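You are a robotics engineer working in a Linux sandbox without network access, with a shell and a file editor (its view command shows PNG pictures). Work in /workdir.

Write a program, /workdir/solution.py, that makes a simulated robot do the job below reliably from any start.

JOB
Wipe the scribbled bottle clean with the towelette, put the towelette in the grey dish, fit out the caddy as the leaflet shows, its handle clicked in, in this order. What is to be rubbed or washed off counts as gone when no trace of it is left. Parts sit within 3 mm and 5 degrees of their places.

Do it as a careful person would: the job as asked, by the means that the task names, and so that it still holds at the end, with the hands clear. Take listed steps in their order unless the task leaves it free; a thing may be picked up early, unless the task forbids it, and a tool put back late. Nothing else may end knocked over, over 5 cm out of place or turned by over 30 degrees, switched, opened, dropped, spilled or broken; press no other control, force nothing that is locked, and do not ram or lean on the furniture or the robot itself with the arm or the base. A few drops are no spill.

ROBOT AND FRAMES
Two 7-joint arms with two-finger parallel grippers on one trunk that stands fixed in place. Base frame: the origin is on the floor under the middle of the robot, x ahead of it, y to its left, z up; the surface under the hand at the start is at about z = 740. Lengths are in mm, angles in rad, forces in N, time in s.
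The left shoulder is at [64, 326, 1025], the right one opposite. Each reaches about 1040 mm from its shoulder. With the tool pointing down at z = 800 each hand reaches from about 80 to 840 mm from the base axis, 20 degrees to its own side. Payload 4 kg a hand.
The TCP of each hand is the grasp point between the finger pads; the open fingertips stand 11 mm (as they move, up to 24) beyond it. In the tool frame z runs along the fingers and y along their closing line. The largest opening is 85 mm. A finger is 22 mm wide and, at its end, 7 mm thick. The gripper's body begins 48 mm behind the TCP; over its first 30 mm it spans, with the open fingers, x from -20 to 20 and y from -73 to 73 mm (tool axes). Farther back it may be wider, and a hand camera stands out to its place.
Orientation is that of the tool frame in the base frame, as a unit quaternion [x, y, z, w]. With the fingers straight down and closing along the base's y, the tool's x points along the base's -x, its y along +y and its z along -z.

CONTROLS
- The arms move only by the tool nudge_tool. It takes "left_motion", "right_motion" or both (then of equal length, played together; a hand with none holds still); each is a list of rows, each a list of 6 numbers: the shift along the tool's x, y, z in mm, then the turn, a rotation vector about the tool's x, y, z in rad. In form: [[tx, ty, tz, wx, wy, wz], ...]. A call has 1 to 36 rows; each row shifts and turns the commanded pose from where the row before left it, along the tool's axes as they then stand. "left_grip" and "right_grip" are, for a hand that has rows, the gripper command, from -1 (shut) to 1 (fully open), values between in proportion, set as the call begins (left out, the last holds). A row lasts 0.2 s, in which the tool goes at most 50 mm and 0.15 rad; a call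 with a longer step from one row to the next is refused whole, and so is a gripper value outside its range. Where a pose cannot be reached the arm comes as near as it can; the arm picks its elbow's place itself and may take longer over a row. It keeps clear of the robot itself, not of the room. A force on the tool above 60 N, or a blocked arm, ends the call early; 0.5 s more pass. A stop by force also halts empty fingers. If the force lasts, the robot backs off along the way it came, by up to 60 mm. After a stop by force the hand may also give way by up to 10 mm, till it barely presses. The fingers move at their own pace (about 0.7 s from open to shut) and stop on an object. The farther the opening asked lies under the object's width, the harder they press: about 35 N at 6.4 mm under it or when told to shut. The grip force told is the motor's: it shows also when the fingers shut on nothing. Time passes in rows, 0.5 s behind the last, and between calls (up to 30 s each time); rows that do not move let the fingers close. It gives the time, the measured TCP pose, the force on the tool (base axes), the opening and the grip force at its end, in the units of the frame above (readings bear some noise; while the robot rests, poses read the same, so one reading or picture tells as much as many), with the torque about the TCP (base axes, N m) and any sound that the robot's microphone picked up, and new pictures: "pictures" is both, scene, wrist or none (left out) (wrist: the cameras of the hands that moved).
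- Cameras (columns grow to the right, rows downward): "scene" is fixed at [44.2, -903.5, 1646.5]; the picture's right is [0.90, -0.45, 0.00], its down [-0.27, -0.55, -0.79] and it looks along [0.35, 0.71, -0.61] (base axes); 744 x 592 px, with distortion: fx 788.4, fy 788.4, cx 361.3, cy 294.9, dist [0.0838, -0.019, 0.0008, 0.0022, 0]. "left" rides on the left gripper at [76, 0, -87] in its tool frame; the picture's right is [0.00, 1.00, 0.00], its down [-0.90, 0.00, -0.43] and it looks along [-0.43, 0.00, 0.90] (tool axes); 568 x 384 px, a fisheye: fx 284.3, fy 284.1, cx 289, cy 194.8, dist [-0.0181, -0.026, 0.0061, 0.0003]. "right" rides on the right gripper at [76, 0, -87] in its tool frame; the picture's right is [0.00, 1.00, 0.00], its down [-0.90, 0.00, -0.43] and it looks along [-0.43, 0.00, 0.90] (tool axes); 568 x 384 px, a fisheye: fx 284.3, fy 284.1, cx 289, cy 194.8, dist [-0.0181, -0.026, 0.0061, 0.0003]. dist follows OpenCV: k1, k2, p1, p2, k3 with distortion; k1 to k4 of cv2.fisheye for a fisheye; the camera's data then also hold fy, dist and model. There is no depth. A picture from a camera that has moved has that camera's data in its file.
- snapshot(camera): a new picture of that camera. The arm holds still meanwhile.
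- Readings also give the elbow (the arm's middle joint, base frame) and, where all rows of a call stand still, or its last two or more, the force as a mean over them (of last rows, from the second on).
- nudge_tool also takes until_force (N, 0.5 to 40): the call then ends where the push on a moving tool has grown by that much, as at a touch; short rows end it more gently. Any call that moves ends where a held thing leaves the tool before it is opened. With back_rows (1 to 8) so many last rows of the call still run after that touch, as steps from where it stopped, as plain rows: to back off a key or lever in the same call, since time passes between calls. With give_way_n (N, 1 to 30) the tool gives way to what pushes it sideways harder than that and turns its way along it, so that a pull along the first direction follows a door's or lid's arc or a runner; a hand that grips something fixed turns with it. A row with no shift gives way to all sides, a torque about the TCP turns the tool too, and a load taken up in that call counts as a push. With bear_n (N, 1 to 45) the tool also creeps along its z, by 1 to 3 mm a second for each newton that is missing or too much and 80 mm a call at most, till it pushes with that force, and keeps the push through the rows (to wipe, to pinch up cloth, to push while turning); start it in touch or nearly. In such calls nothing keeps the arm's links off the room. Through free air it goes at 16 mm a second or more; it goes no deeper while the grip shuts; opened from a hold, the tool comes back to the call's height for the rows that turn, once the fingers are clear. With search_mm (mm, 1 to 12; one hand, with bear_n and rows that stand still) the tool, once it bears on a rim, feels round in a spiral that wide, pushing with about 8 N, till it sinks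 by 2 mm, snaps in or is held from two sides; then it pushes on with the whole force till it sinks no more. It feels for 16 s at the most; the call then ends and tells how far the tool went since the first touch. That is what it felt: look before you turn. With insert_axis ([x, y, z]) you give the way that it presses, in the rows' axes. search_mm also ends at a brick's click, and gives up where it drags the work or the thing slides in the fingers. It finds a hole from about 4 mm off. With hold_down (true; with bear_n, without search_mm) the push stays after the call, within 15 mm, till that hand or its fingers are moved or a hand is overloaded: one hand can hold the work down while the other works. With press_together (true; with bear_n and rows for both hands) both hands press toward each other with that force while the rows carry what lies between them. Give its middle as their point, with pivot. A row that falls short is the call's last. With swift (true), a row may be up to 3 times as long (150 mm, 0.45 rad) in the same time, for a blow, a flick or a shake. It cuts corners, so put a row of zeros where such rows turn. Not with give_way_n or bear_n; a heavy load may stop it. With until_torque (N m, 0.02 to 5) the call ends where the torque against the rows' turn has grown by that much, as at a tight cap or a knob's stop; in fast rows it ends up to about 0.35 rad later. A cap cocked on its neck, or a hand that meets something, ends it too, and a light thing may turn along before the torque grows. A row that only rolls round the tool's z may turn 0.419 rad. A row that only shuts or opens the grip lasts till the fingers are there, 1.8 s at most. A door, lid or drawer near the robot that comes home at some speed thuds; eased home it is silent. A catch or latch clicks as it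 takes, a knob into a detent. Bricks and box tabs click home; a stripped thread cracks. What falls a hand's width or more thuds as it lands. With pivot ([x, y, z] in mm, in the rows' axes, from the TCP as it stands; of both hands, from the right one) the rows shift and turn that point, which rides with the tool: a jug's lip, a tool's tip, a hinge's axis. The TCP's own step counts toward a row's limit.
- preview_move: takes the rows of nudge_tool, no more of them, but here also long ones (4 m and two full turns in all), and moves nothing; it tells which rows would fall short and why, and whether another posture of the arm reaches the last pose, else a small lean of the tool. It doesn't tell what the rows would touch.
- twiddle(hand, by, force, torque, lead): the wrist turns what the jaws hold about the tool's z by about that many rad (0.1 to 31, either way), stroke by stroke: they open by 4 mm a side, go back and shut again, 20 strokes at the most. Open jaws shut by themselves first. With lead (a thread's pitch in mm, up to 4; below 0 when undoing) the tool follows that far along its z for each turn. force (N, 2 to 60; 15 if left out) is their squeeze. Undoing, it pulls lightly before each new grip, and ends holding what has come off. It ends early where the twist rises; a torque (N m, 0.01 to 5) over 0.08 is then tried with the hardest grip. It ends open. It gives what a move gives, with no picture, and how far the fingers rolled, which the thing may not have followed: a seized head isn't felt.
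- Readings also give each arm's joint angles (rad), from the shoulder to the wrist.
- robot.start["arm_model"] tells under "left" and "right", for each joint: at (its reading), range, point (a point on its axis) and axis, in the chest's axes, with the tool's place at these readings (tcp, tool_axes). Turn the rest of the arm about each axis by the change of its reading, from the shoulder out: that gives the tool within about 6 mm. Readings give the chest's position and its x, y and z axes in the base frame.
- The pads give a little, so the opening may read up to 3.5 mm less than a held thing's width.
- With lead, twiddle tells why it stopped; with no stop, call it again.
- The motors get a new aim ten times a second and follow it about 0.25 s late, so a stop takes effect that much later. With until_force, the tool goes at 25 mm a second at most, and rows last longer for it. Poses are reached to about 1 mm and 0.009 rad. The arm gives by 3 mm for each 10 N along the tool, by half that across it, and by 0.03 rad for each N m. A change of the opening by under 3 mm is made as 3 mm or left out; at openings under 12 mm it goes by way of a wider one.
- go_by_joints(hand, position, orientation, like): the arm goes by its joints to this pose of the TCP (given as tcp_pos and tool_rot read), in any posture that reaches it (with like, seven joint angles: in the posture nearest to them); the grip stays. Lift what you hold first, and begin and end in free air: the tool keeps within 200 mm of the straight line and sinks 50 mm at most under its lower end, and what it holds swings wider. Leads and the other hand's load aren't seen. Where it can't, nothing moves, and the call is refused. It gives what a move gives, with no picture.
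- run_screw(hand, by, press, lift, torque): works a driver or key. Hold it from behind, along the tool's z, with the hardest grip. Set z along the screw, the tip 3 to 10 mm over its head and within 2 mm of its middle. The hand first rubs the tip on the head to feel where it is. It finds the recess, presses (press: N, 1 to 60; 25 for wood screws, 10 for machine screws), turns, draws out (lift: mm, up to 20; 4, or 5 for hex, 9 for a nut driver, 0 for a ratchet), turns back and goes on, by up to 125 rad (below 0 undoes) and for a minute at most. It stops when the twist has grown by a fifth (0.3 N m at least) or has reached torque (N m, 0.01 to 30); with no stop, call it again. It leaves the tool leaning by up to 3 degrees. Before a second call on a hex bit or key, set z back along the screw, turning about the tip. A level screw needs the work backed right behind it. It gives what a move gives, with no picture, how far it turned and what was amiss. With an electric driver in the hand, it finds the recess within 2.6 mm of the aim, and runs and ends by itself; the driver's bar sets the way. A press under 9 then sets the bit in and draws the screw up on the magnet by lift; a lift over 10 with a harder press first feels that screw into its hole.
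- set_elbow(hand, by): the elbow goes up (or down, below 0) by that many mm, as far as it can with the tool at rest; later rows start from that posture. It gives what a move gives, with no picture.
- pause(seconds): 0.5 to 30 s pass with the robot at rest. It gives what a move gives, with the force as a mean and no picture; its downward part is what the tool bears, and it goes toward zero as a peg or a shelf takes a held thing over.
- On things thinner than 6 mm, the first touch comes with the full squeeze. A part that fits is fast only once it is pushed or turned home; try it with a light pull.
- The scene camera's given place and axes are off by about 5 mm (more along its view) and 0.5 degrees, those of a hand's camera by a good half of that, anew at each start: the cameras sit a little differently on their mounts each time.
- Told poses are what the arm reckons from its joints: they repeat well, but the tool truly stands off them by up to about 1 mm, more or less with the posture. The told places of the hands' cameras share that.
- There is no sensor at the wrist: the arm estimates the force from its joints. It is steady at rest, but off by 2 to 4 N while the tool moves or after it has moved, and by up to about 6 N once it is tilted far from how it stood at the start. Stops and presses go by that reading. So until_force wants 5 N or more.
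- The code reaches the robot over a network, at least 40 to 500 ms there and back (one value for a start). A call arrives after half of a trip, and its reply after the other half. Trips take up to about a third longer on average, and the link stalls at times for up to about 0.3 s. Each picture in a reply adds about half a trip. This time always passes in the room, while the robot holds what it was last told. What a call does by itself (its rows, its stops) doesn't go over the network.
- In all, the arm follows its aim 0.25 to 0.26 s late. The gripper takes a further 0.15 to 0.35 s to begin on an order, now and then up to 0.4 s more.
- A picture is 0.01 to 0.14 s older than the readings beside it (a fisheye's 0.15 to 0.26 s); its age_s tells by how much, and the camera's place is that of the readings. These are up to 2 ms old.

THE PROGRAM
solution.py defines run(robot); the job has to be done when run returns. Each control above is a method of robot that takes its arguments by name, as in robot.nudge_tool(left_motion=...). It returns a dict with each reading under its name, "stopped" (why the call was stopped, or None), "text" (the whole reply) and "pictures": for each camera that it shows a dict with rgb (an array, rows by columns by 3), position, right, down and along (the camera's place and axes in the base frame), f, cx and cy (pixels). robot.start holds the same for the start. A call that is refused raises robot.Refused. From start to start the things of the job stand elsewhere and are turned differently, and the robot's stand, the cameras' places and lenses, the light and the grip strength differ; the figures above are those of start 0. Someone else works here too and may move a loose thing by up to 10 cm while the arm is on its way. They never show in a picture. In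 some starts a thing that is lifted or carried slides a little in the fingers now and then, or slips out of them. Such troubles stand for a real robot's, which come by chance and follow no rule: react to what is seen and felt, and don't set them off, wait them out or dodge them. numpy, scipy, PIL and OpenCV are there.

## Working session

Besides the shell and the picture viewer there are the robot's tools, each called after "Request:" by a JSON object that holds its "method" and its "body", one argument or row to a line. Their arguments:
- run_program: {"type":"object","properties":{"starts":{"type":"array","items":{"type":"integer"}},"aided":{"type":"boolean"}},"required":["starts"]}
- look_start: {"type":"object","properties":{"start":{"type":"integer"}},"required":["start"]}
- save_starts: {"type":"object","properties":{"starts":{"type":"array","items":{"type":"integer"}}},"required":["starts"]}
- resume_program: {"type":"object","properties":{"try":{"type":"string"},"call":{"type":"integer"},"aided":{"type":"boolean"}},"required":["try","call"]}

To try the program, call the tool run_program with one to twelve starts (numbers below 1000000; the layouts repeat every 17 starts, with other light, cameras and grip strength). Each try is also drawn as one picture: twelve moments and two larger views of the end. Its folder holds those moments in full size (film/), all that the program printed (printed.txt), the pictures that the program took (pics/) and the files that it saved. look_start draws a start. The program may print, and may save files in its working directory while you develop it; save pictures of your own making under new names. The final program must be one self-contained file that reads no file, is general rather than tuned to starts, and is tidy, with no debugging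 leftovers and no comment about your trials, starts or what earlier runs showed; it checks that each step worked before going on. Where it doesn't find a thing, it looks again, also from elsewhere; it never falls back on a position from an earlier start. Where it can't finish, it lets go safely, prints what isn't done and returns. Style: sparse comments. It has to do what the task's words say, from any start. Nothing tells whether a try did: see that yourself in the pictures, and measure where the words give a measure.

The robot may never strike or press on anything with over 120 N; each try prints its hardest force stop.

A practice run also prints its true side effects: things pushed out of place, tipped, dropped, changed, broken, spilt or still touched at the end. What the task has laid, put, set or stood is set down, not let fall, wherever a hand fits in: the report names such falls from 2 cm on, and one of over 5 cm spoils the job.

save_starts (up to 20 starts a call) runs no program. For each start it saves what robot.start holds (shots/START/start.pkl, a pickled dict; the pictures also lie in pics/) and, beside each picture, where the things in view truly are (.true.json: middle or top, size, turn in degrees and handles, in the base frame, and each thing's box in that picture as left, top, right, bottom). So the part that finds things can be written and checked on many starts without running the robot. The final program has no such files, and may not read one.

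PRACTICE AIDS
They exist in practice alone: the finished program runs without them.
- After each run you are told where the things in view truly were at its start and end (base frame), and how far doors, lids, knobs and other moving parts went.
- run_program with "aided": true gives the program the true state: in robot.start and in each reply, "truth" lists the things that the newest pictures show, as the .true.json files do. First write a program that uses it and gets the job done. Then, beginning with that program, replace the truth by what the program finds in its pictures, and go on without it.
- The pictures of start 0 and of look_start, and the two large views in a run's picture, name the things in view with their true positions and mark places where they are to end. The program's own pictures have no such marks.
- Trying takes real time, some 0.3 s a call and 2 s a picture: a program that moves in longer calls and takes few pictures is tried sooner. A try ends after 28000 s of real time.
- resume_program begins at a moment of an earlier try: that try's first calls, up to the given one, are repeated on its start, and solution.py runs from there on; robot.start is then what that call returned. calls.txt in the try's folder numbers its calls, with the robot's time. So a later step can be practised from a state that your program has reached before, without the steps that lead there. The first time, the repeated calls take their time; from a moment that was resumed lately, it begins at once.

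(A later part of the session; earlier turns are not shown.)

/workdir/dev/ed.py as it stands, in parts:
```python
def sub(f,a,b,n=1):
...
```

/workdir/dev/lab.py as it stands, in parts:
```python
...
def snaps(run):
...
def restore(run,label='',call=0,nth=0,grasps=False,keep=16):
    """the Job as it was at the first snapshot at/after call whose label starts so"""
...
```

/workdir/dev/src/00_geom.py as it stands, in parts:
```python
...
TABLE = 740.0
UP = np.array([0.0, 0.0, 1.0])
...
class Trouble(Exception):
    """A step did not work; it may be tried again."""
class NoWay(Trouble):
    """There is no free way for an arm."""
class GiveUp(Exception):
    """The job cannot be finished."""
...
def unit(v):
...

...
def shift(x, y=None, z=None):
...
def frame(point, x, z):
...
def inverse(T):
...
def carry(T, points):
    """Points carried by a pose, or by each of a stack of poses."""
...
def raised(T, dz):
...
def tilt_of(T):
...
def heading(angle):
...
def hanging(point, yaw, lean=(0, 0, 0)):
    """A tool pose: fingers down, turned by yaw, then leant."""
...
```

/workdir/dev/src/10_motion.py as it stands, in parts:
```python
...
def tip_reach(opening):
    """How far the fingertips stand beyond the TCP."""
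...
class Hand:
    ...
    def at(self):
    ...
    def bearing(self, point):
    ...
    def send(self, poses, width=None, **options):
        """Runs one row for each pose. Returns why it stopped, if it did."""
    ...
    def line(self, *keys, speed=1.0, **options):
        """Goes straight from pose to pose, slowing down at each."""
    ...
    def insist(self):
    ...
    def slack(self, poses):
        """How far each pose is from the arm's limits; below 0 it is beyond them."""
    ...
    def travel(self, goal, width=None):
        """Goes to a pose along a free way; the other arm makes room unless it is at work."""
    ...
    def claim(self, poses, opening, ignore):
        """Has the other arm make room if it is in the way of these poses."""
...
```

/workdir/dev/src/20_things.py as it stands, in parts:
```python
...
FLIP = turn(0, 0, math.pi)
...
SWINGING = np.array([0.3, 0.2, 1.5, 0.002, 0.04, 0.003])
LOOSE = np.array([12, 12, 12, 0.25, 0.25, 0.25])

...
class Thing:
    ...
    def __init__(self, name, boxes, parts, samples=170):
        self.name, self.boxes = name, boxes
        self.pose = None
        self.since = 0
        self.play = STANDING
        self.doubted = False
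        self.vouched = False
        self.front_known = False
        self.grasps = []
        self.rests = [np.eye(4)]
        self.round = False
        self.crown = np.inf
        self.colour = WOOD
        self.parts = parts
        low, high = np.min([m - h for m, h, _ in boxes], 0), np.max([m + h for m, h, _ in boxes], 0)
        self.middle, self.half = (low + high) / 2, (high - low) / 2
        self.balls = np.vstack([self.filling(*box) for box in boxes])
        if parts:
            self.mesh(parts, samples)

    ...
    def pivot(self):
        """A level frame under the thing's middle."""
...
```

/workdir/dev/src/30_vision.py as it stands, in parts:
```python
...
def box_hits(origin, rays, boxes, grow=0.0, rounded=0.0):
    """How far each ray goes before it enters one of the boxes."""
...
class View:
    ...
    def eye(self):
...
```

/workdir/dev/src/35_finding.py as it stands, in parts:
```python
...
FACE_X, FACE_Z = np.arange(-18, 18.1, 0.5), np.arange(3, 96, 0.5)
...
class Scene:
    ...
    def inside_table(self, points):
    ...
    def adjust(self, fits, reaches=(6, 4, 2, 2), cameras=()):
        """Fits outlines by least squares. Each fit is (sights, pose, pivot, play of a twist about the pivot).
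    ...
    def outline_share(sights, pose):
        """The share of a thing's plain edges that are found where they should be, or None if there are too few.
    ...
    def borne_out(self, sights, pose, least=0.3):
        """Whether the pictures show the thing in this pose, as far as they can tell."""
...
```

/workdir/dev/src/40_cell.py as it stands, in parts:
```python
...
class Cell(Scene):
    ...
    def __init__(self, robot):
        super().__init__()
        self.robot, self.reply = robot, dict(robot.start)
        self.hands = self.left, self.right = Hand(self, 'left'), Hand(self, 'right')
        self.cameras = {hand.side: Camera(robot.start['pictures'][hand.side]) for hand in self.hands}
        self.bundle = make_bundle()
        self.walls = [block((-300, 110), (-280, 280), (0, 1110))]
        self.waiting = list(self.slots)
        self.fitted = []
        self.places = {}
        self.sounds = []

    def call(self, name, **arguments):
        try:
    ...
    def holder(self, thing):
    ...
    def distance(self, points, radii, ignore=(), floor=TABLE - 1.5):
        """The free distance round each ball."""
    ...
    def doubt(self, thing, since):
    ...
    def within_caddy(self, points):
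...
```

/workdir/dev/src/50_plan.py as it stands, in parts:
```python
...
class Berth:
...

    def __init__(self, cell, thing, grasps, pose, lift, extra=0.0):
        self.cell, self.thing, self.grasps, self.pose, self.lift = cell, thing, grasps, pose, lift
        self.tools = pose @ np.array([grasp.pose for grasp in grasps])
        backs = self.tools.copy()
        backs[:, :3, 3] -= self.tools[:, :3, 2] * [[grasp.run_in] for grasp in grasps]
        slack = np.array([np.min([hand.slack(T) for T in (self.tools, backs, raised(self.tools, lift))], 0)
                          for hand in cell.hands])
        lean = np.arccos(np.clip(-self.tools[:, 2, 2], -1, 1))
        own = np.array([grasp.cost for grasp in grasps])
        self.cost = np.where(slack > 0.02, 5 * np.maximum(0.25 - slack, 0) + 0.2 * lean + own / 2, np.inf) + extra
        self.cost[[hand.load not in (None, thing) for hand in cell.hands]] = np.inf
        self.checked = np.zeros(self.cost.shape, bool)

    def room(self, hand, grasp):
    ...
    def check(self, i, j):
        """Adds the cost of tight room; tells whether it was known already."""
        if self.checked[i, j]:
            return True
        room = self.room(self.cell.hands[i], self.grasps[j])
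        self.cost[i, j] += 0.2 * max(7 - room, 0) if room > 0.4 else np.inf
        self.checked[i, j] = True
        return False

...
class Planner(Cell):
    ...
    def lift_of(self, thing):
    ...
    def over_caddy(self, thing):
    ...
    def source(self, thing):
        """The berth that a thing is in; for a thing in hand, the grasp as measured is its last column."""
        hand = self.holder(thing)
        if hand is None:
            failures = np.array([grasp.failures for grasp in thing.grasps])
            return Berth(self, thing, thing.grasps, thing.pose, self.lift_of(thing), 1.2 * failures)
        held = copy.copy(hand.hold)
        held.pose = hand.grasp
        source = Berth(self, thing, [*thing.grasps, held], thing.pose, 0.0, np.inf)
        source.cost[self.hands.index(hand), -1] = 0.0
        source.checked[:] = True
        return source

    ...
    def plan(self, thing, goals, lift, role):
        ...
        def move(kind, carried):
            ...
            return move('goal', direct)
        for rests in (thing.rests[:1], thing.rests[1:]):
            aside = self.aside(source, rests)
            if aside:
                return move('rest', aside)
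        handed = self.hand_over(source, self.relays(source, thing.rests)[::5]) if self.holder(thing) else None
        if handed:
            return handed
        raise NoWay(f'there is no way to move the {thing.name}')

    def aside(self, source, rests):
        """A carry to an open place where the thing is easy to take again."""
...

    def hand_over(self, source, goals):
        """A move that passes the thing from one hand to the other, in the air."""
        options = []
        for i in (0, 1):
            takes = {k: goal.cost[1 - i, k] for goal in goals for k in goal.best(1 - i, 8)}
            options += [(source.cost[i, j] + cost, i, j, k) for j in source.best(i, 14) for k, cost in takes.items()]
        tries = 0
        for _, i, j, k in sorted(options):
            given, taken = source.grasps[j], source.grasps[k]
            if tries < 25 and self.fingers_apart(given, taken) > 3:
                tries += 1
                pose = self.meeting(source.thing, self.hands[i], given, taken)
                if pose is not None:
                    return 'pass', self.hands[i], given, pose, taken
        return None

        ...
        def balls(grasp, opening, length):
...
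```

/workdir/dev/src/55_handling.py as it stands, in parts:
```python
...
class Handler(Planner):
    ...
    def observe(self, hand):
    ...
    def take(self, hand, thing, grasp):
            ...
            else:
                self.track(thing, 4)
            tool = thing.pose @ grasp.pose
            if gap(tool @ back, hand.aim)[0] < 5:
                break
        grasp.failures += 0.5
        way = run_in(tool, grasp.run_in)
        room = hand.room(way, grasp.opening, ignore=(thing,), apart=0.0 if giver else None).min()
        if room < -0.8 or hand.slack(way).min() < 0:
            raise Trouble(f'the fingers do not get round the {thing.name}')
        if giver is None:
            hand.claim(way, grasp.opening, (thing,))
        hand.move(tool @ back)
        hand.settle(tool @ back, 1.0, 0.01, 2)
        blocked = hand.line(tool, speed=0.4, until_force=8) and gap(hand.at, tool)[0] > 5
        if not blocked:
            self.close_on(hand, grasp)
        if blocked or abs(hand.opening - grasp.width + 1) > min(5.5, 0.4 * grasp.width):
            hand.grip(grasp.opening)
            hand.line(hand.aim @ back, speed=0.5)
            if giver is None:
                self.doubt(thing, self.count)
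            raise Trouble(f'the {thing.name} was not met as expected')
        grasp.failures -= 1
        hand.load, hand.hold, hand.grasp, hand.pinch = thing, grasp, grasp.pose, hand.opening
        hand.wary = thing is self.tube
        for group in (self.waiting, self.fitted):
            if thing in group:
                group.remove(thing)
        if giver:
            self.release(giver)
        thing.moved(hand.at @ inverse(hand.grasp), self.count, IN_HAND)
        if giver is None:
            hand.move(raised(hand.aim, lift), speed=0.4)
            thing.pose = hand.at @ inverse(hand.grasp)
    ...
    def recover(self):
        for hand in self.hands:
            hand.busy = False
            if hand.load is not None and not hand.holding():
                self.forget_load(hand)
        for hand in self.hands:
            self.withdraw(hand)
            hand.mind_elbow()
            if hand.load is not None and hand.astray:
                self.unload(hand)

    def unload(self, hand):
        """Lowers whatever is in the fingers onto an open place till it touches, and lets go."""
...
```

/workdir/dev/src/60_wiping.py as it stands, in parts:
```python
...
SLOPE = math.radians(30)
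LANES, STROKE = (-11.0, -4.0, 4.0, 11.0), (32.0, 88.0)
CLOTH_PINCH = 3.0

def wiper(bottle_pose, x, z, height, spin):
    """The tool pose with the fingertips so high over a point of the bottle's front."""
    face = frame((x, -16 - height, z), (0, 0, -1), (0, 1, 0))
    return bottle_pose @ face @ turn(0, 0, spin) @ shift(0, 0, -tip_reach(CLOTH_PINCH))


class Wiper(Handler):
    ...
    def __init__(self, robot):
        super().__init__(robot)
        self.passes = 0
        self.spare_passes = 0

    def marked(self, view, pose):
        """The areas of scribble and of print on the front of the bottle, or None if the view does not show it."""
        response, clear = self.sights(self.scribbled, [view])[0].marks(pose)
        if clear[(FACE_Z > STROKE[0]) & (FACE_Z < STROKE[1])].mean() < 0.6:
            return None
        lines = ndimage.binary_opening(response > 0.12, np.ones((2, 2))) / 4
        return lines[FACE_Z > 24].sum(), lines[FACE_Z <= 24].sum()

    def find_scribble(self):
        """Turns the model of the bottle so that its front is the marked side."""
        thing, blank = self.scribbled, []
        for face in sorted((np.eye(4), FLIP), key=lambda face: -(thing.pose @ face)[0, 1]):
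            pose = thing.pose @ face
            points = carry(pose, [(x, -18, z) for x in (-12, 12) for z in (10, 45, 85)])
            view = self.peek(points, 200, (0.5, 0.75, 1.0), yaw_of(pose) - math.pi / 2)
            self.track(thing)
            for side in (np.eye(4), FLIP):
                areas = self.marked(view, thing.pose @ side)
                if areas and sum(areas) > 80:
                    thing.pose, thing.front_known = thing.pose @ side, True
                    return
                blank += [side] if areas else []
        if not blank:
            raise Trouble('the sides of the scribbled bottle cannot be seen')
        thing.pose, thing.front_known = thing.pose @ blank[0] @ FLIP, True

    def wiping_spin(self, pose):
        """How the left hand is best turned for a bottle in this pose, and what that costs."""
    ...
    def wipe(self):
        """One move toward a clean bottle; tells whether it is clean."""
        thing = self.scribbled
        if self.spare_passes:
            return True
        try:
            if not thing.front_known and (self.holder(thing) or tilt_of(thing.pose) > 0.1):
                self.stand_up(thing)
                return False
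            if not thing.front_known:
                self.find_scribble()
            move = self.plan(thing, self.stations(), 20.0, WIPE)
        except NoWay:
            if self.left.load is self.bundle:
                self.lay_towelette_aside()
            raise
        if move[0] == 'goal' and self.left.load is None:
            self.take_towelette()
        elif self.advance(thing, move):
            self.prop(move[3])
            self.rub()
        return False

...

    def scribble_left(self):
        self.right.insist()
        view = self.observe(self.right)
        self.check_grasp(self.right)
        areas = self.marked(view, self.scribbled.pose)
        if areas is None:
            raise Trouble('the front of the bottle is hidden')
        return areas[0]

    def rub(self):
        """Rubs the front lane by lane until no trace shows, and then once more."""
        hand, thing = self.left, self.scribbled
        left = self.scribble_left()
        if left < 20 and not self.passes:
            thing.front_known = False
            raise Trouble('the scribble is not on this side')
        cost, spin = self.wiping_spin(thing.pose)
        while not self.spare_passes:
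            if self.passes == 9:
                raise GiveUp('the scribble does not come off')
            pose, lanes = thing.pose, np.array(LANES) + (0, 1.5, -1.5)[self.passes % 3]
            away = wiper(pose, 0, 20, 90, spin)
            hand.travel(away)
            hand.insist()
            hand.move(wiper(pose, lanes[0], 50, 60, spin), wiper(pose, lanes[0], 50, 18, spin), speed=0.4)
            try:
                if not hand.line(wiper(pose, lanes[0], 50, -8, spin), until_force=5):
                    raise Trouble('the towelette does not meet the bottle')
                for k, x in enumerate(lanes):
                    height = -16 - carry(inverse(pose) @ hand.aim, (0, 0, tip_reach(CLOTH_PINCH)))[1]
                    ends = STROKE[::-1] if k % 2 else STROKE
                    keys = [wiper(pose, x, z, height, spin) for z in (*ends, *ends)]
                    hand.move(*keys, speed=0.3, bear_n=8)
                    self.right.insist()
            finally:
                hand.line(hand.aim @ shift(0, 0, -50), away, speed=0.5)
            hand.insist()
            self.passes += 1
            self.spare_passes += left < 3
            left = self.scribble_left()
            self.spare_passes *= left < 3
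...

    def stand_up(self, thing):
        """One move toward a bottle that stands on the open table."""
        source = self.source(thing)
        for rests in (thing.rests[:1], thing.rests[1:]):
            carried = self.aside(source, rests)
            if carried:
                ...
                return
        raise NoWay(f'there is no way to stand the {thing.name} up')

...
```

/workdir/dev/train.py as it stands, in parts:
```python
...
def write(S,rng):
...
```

View /tmp/a.png

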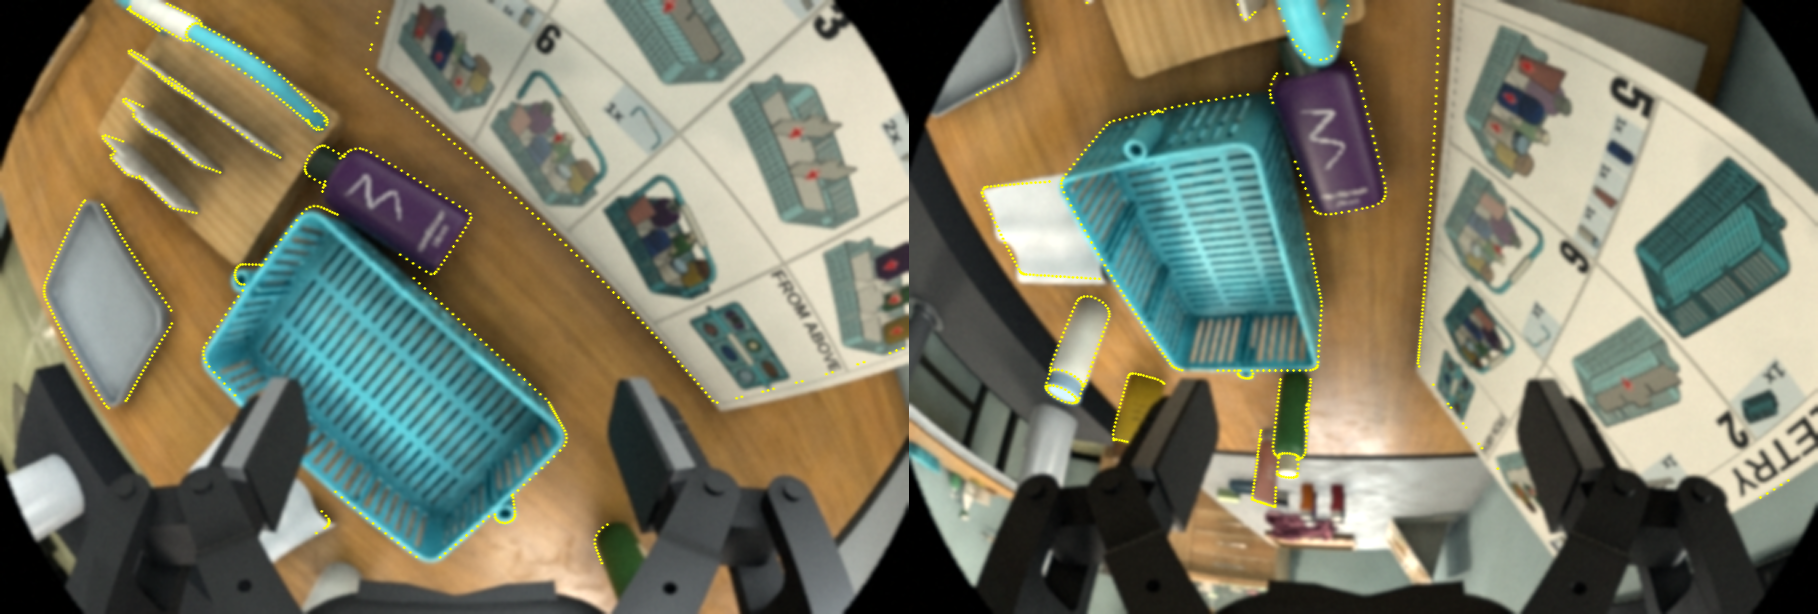

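```bash
cd /workdir/dev; python3 - <<'E'
from ed import sub
import re
s=open('src/60_wiping.py').read()
a=s.index('    def scribble_left(self):'); b=s.index('    def stand_up(self, thing):')
s=s[:a]+'''    def scribble_left(self):
        """Follows the propped bottle, which gives a little in the fingers, and returns the marks on it."""
        hand, thing = self.right, self.scribbled
        hand.insist()
        view = self.observe(hand)
        sights, pose = self.sights(thing, [view]), raised(thing.pose, TABLE - thing.pivot[2, 3])
        foot = frame(carry(pose, (0, 16, 0)), unit(pose[:3, 0] * (1, 1, 0)), UP)
        pose = self.adjust([(sights, pose, foot, PROPPED)], (9, 5, 3, 2))[0]
        marks = self.marked(view, pose)
        if marks is None or not self.borne_out(sights, pose):
            hand.wary = True
            raise Trouble('the bottle does not lie right for wiping')
        thing.pose, hand.grasp = pose, inverse(pose) @ hand.at
        return marks[0]

    def rub(self):
        """Rubs the whole front, then what is left until no trace shows, and then all of it once more."""
        thing, whole = self.scribbled, True
        marks = self.scribble_left()
        if len(marks) < 80 and not self.passes:
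            thing.front_known = False
            raise Trouble('the scribble is not on this side')
        spin = self.wiping_spin(thing.pose)[1]
        while not self.clean:
            if self.passes == 14:
                raise GiveUp('the scribble does not come off')
            spare = len(marks) < 6
            if whole or spare:
                self.strokes(np.linspace(-13, 13, 5), STROKE, spin)
            else:
                (x0, z0), (x1, z1) = np.percentile(marks, (3, 97), 0) + ((-3, -9), (3, 9))
                lanes = np.linspace(x0, x1, 2 + round((x1 - x0) / 8)) + (0, 1.5, -1.5)[self.passes % 3]
                self.strokes(lanes, np.clip((z0, z1), (STROKE[0], STROKE[0] + 15), (STROKE[1] - 15, STROKE[1])), spin)
            self.passes += 1
            marks, whole = self.scribble_left(), False
            self.clean = spare and len(marks) < 6
        self.right.busy = False

    def strokes(self, lanes, ends, spin):
        """Rubs to and fro along each lane; the rests at the ends let the push even out."""
        hand, pose = self.left, self.scribbled.pose
        away, start = wiper(pose, 0, 20, 90, spin), min(np.mean(ends), 60)
        hand.travel(away)
        hand.insist()
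        hand.move(wiper(pose, lanes[0], start, 60, spin), wiper(pose, lanes[0], start, 18, spin), speed=0.4)
        try:
            if not hand.line(wiper(pose, lanes[0], start, -10, spin), until_force=5):
                raise Trouble('the towelette does not meet the bottle')
            for x in lanes:
                height = -16 - carry(inverse(pose) @ hand.aim, (0, 0, tip_reach(CLOTH_PINCH)))[1]
                keys = [wiper(pose, x, z, height, spin) for z in (ends[1], ends[1], ends[0], ends[0], ends[1])]
                hand.move(*keys, speed=0.3, bear_n=8)
                self.right.insist()
        finally:
            hand.line(hand.aim @ shift(0, 0, -50), away, speed=0.5)
        hand.insist()

'''+s[b:]
open('src/60_wiping.py','w').write(s)
sub('60_wiping.py','''LANES, STROKE = (-11.0, -4.0, 4.0, 11.0), (32.0, 88.0)
''','''STROKE = (32.0, 88.0)
''')
sub('60_wiping.py','''    """The tool pose with the fingertips so high over a point of the bottle's front."""
    face = frame((x, -16 - height, z), (0, 0, -1), (0, 1, 0))
''','''    """The tool pose with the fingertips so high over a point of the bottle's front, leant to follow its curve."""
    face = frame((x, -16 - height, z), (0, 0, -1), unit((-0.009 * x, 1, 0)))
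''')
sub('60_wiping.py','''        self.spare_passes = 0
''','''        self.clean = False
''')
sub('60_wiping.py','''        if self.spare_passes:
''','''        if self.clean:
''')
sub('60_wiping.py','''        """The areas of scribble and of print on the front of the bottle, or None if the view does not show it."""''',
'''        """The points (x, z) of scribble and of print on the bottle's front, or None if the view does not show it."""''')
sub('60_wiping.py','''        lines = ndimage.binary_opening(response > 0.12, np.ones((2, 2))) / 4
        return lines[FACE_Z > 24].sum(), lines[FACE_Z <= 24].sum()
''','''        rows, columns = np.nonzero(ndimage.binary_opening(response > 0.12, np.ones((2, 2))))
        points = np.c_[FACE_X[columns], FACE_Z[rows]]
        return points[points[:, 1] > 26], points[np.abs(points[:, 1] - 18) < 8]
''')
sub('60_wiping.py','''                areas = self.marked(view, thing.pose @ side)
                if areas and sum(areas) > 80:''','''                marks = self.marked(view, thing.pose @ side)
                if marks and sum(map(len, marks)) > 300:''')
sub('60_wiping.py','blank += [side] if areas else []','blank += [side] if marks else []')
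sub('20_things.py','''LOOSE = np''','''PROPPED = np.array([1.5, 3, 0.2, 0.06, 0.015, 0.02])
LOOSE = np''')
sub('60_wiping.py','''        raise NoWay(f'there is no way to stand the {thing.name} up')''','''        self.stuck = thing
        raise NoWay(f'there is no way to stand the {thing.name} up')''')
sub('50_plan.py','''        raise NoWay(f'there is no way to move the {thing.name}')''','''        self.stuck = thing
        raise NoWay(f'there is no way to move the {thing.name}')''')
sub('40_cell.py','''        self.sounds = []
''','''        self.sounds = []
        self.stuck = None
''')
sub('20_things.py','''        self.front_known = False
''','''        self.front_known = False
        self.leeway = 0.0
''')
sub('50_plan.py','''0.2 * max(7 - room, 0) if room > 0.4 else np.inf''','''0.2 * max(7 - room, 0) if room > 0.4 - self.leeway else np.inf''')
sub('50_plan.py','''    def __init__(self, cell, thing, grasps, pose, lift, extra=0.0):
        self.cell, self.thing, self.grasps, self.pose, self.lift = cell, thing, grasps, pose, lift
''','''    def __init__(self, cell, thing, grasps, pose, lift, extra=0.0, leeway=0.0):
        self.cell, self.thing, self.grasps, self.pose, self.lift = cell, thing, grasps, pose, lift
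        self.leeway = leeway
''')
sub('50_plan.py','self.lift_of(thing), 1.2 * failures)','self.lift_of(thing), 1.2 * failures, thing.leeway)')
sub('55_handling.py','if room < -0.8 or','if room < -0.8 - thing.leeway or')
sub('55_handling.py','''        hand.wary = thing is self.tube
''','''        hand.wary, thing.leeway = thing is self.tube, 0.0
''')
sub('50_plan.py','''    def hand_over(self, source, goals):''','''    def dragging(self, thing):
        """A hand, its tool with shut fingertips on a lying thing, and a shift to more room; or None."""
        points, radii = carry(thing.pose, thing.balls[:, :3]), thing.balls[:, 3]
        grip = carry(thing.pose, (0, 0, 130)) if thing is self.handle else thing.centre
        above = carry(inverse(thing.pose), grip + 200 * UP)
        top = grip + (200 - min(box_hits(above, -thing.pose[2:3, :3], thing.boxes)[0], 200)) * UP
        if top[2] > TABLE + 65 or self.over_caddy(thing) and self.within_caddy(grip):
            return None
        options = []
        for way in map(heading, np.arange(24) * math.pi / 12):
            free = np.array([self.distance(points + s * way, radii, (thing,), 0.0).min() for s in range(0, 121, 10)])
            for k in range(3, len(free)):
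                if free[:k + 1].min() > min(free[0], 0) - 1.5 and self.inside_table(points + 10 * k * way).min() > 30:
                    gain = min(free[k], 40) - min(free[0], 40) - 0.1 * np.linalg.norm(top[:2] + 10 * k * way[:2] - (480, 0))
                    options.append((k - gain + 6 * self.random.random(), 10 * k * way))
        for _, pull in sorted(options, key=lambda option: option[0])[:40]:
            for hand in self.hands:
                lean = np.cross(heading(hand.bearing(top)), UP)
                for tool in [hanging(top, k * math.pi / 4, s * lean) for s in (0, 0.25, 0.5) for k in range(8)]:
                    tool = tool @ shift(0, 0, -tip_reach(0))
                    poses = np.array([shift(t * pull + dz * UP) @ tool for t in (0, 0.5, 1) for dz in (3, 50)])
                    if hand.load is None and hand.slack(poses).min() > 0.03:
                        if hand.room(poses, 0.0, ignore=(thing,), apart=None).min() > 2:
                            return hand, tool, pull
        return None

    def hand_over(self, source, goals):''')
sub('55_handling.py','''            if hand.load is not None and hand.astray:
                self.unload(hand)
''','''            if hand.load is not None and (hand.astray or hand.load is self.stuck):
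                self.stuck = None
                self.unload(hand)
        thing, self.stuck = self.stuck, None
        if thing is not None:
            self.dislodge(thing)

    def dislodge(self, thing):
        """Drags a thing that the fingers cannot get round into the open; failing that, they may brush past."""
        thing.leeway = min(thing.leeway + 1.5, 6.0)
        drag = self.dragging(thing)
        if drag:
            hand, tool, pull = drag
            hand.travel(raised(tool, 50), 0.0)
            hand.claim(np.array([tool, shift(pull) @ tool]), 0.0, (thing,))
            if hand.line(raised(tool, -8), speed=0.3, until_force=6):
                hand.send([hand.aim] * 3, bear_n=8)
                hand.line(shift(pull) @ hand.aim, speed=0.15, bear_n=8)
                thing.pose = shift((hand.at - tool)[:3, 3] * (1, 1, 0)) @ thing.pose
            hand.line(raised(hand.aim, 70), speed=0.5)
        self.doubt(thing, self.count)
''')
E
cat > /tmp/b.py <<'E'
import sys; sys.path.insert(0,"/workdir/dev")
from lab import *
J=restore('015_start0','recover',34,grasps=True,keep=3); t=J.scribbled
t0=time.time(); h,tool,pull=J.dragging(t); print(h.side,tool.round(2),pull,time.time()-t0)
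t.pose=shift(pull)@t.pose
S=J.source(t); print(J.aside(S,t.rests[:1]),J.aside(S,t.rests[1:]))
for run in ('015_start1','015_start2','015_start3'):
    log,sn,shots=snaps(run)
    for n in sorted({s[0] for s in sn if s[1].startswith('marked')}):
        J=restore(run,'marked',n,keep=2); t=J.scribbled; h=J.holder(t)
        v=[v for v in J.views if not h or v.side==h.side][-1]; pose=t.pose
        if h:
            t.pose=h.at@inverse(h.hold.pose) if n<79 and 0 else t.pose
            sights, pose = J.sights(t, [v]), raised(t.pose, TABLE - t.pivot[2, 3])
            foot = frame(carry(pose, (0, 16, 0)), unit(pose[:3, 0] * (1, 1, 0)), UP)
            pose = J.adjust([(sights, pose, foot, PROPPED)], (9, 5, 3, 2))[0]
            tr=[x for x in v.truth if 'scrib' in x['name']][0]
            print('  ',(carry(pose,t.middle)-tr['centre']).round(1),round(math.degrees(tilt_of(pose))-tr['tilt'],1),J.outline_share(sights,pose),end='')
        for side in (np.eye(4),FLIP):
            m=J.marked(v,pose@side)
            if m: print(' ',run,n,len(m[0]),len(m[1]),len(m[0]) and (m[0].min(0),m[0].max(0)),len(m[1]) and m[1][:,1].mean().round())
E
python3 /tmp/b.py
```

```text
left [[ -0.71  -0.71   0.   647.93]
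 [ -0.71   0.71   0.   215.05]
 [  0.     0.    -1.   796.91]
 [  0.     0.     0.     1.  ]] [ 21.21 -21.21   0.  ] 0.23228764533996582
None None
  015_start1 22 1855 850 (array([-11. ,  36.5]), array([11.5, 87.5])) 16.0
  015_start1 36 1703 1001 (array([-11.5,  38.5]), array([12. , 87.5])) 16.0
   [-0.7 -1.5  0.6] -0.5 0.6388888888888888  015_start1 72 1554 854 (array([-12. ,  37.5]), array([10., 87.])) 16.0
   [ 0.7  0.3 -1.3] 1.7 0.6938775510204082  015_start1 81 140 73 (array([-11. ,  81.5]), array([-0.5, 86. ])) 20.0
   [ 0.8 -0.2 -2.3] 1.7 0.84  015_start1 90 0 0 0 0
   [ 0.2 -0.3 -1.7] 1.1 0.7446808510638298  015_start1 99 0 0 0 0
  015_start2 22 1635 980 (array([-11.5,  38. ]), array([18., 87.])) 16.0
   [-0.5 -1.1  1. ] 0.1 0.6582278481012658  015_start2 41 1443 899 (array([-11.5,  38.5]), array([ 9.5, 87. ])) 16.0
   [ 0.8 -0.5 -1.4] 1.0 0.6346153846153846  015_start2 50 147 0 (array([-18. ,  81.5]), array([-1. , 95.5])) 0
   [ 1.1 -0.4 -1.4] 1.0 0.6666666666666666  015_start2 59 85 0 (array([-18.,  83.]), array([-6. , 95.5])) 0
   [ 0.1 -0.3 -2.4] 1.1 0.6304347826086957  015_start2 68 75 0 (array([-17.5,  83. ]), array([-6. , 95.5])) 0
   [ 0.4  0.1 -2.4] 2.0 0.6666666666666666  015_start2 77 72 0 (array([-18. ,  82.5]), array([-6.5, 95.5])) 0
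   [ 0.5  0.  -2. ] 1.6 0.6086956521739131  015_start2 86 60 0 (array([-11.5,  83. ]), array([-6.5, 86.5])) 0
   [-0.2  1.8 -4.5] 4.2 0.72  015_start2 95 0 0 0 0
   [ 0.2  1.3 -5. ] 3.8 0.717391304347826  015_start2 104 0 0 0 0
  015_start3 22 0 0 0 0
   [ 0.1 -1.2 -1.2] 0.2 0.7040816326530612  015_start3 56 0 0 0 0
  015_start3 67 1764 872 (array([-11. ,  37.5]), array([11. , 87.5])) 17.0
   [ 0.8 -0.9 -0.4] 0.6 0.6631578947368421  015_start3 78 1612 901 (array([-11.5,  37. ]), array([11. , 86.5])) 16.0
   [ 0.5 -1.  -1.6] 1.1 0.7333333333333333  015_start3 87 0 0 0 0
   [ 0.6 -0.6 -1.3] 0.8 0.6833333333333333  015_start3 96 0 0 0 0
```

```bash
cd /workdir/dev; ls; wc -l src/*; cat build.sh
```

```text
aid.py
base.py
build.sh
devlog.py
e1.py
e2.py
e3.py
e4.py
e5.py
e6.py
ed.py
hook.py
lab.py
logs.py
mont.py
nowipe.py
onlywipe.py
ortho.py
rep.py
showclass.py
src
t
train.py
   154 src/00_geom.py
   340 src/10_motion.py
   238 src/20_things.py
   105 src/22_grasps.py
    31 src/25_palette.py
   155 src/30_vision.py
   355 src/35_finding.py
   348 src/40_cell.py
   268 src/50_plan.py
   219 src/55_handling.py
   281 src/60_wiping.py
   223 src/70_fitting.py
    73 src/80_main.py
  2790 total
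#!/bin/sh
# build.sh final | dev [patch files]
cd /workdir/dev
if [ "$1" = final ]; then cat src/*.py > ../solution.py; else shift; cat src/*.py devlog.py "$@" hook.py > ../solution.py; fi
python3 -m py_compile ../solution.py && rm -rf ../__pycache__ && wc -l ../solution.py
```

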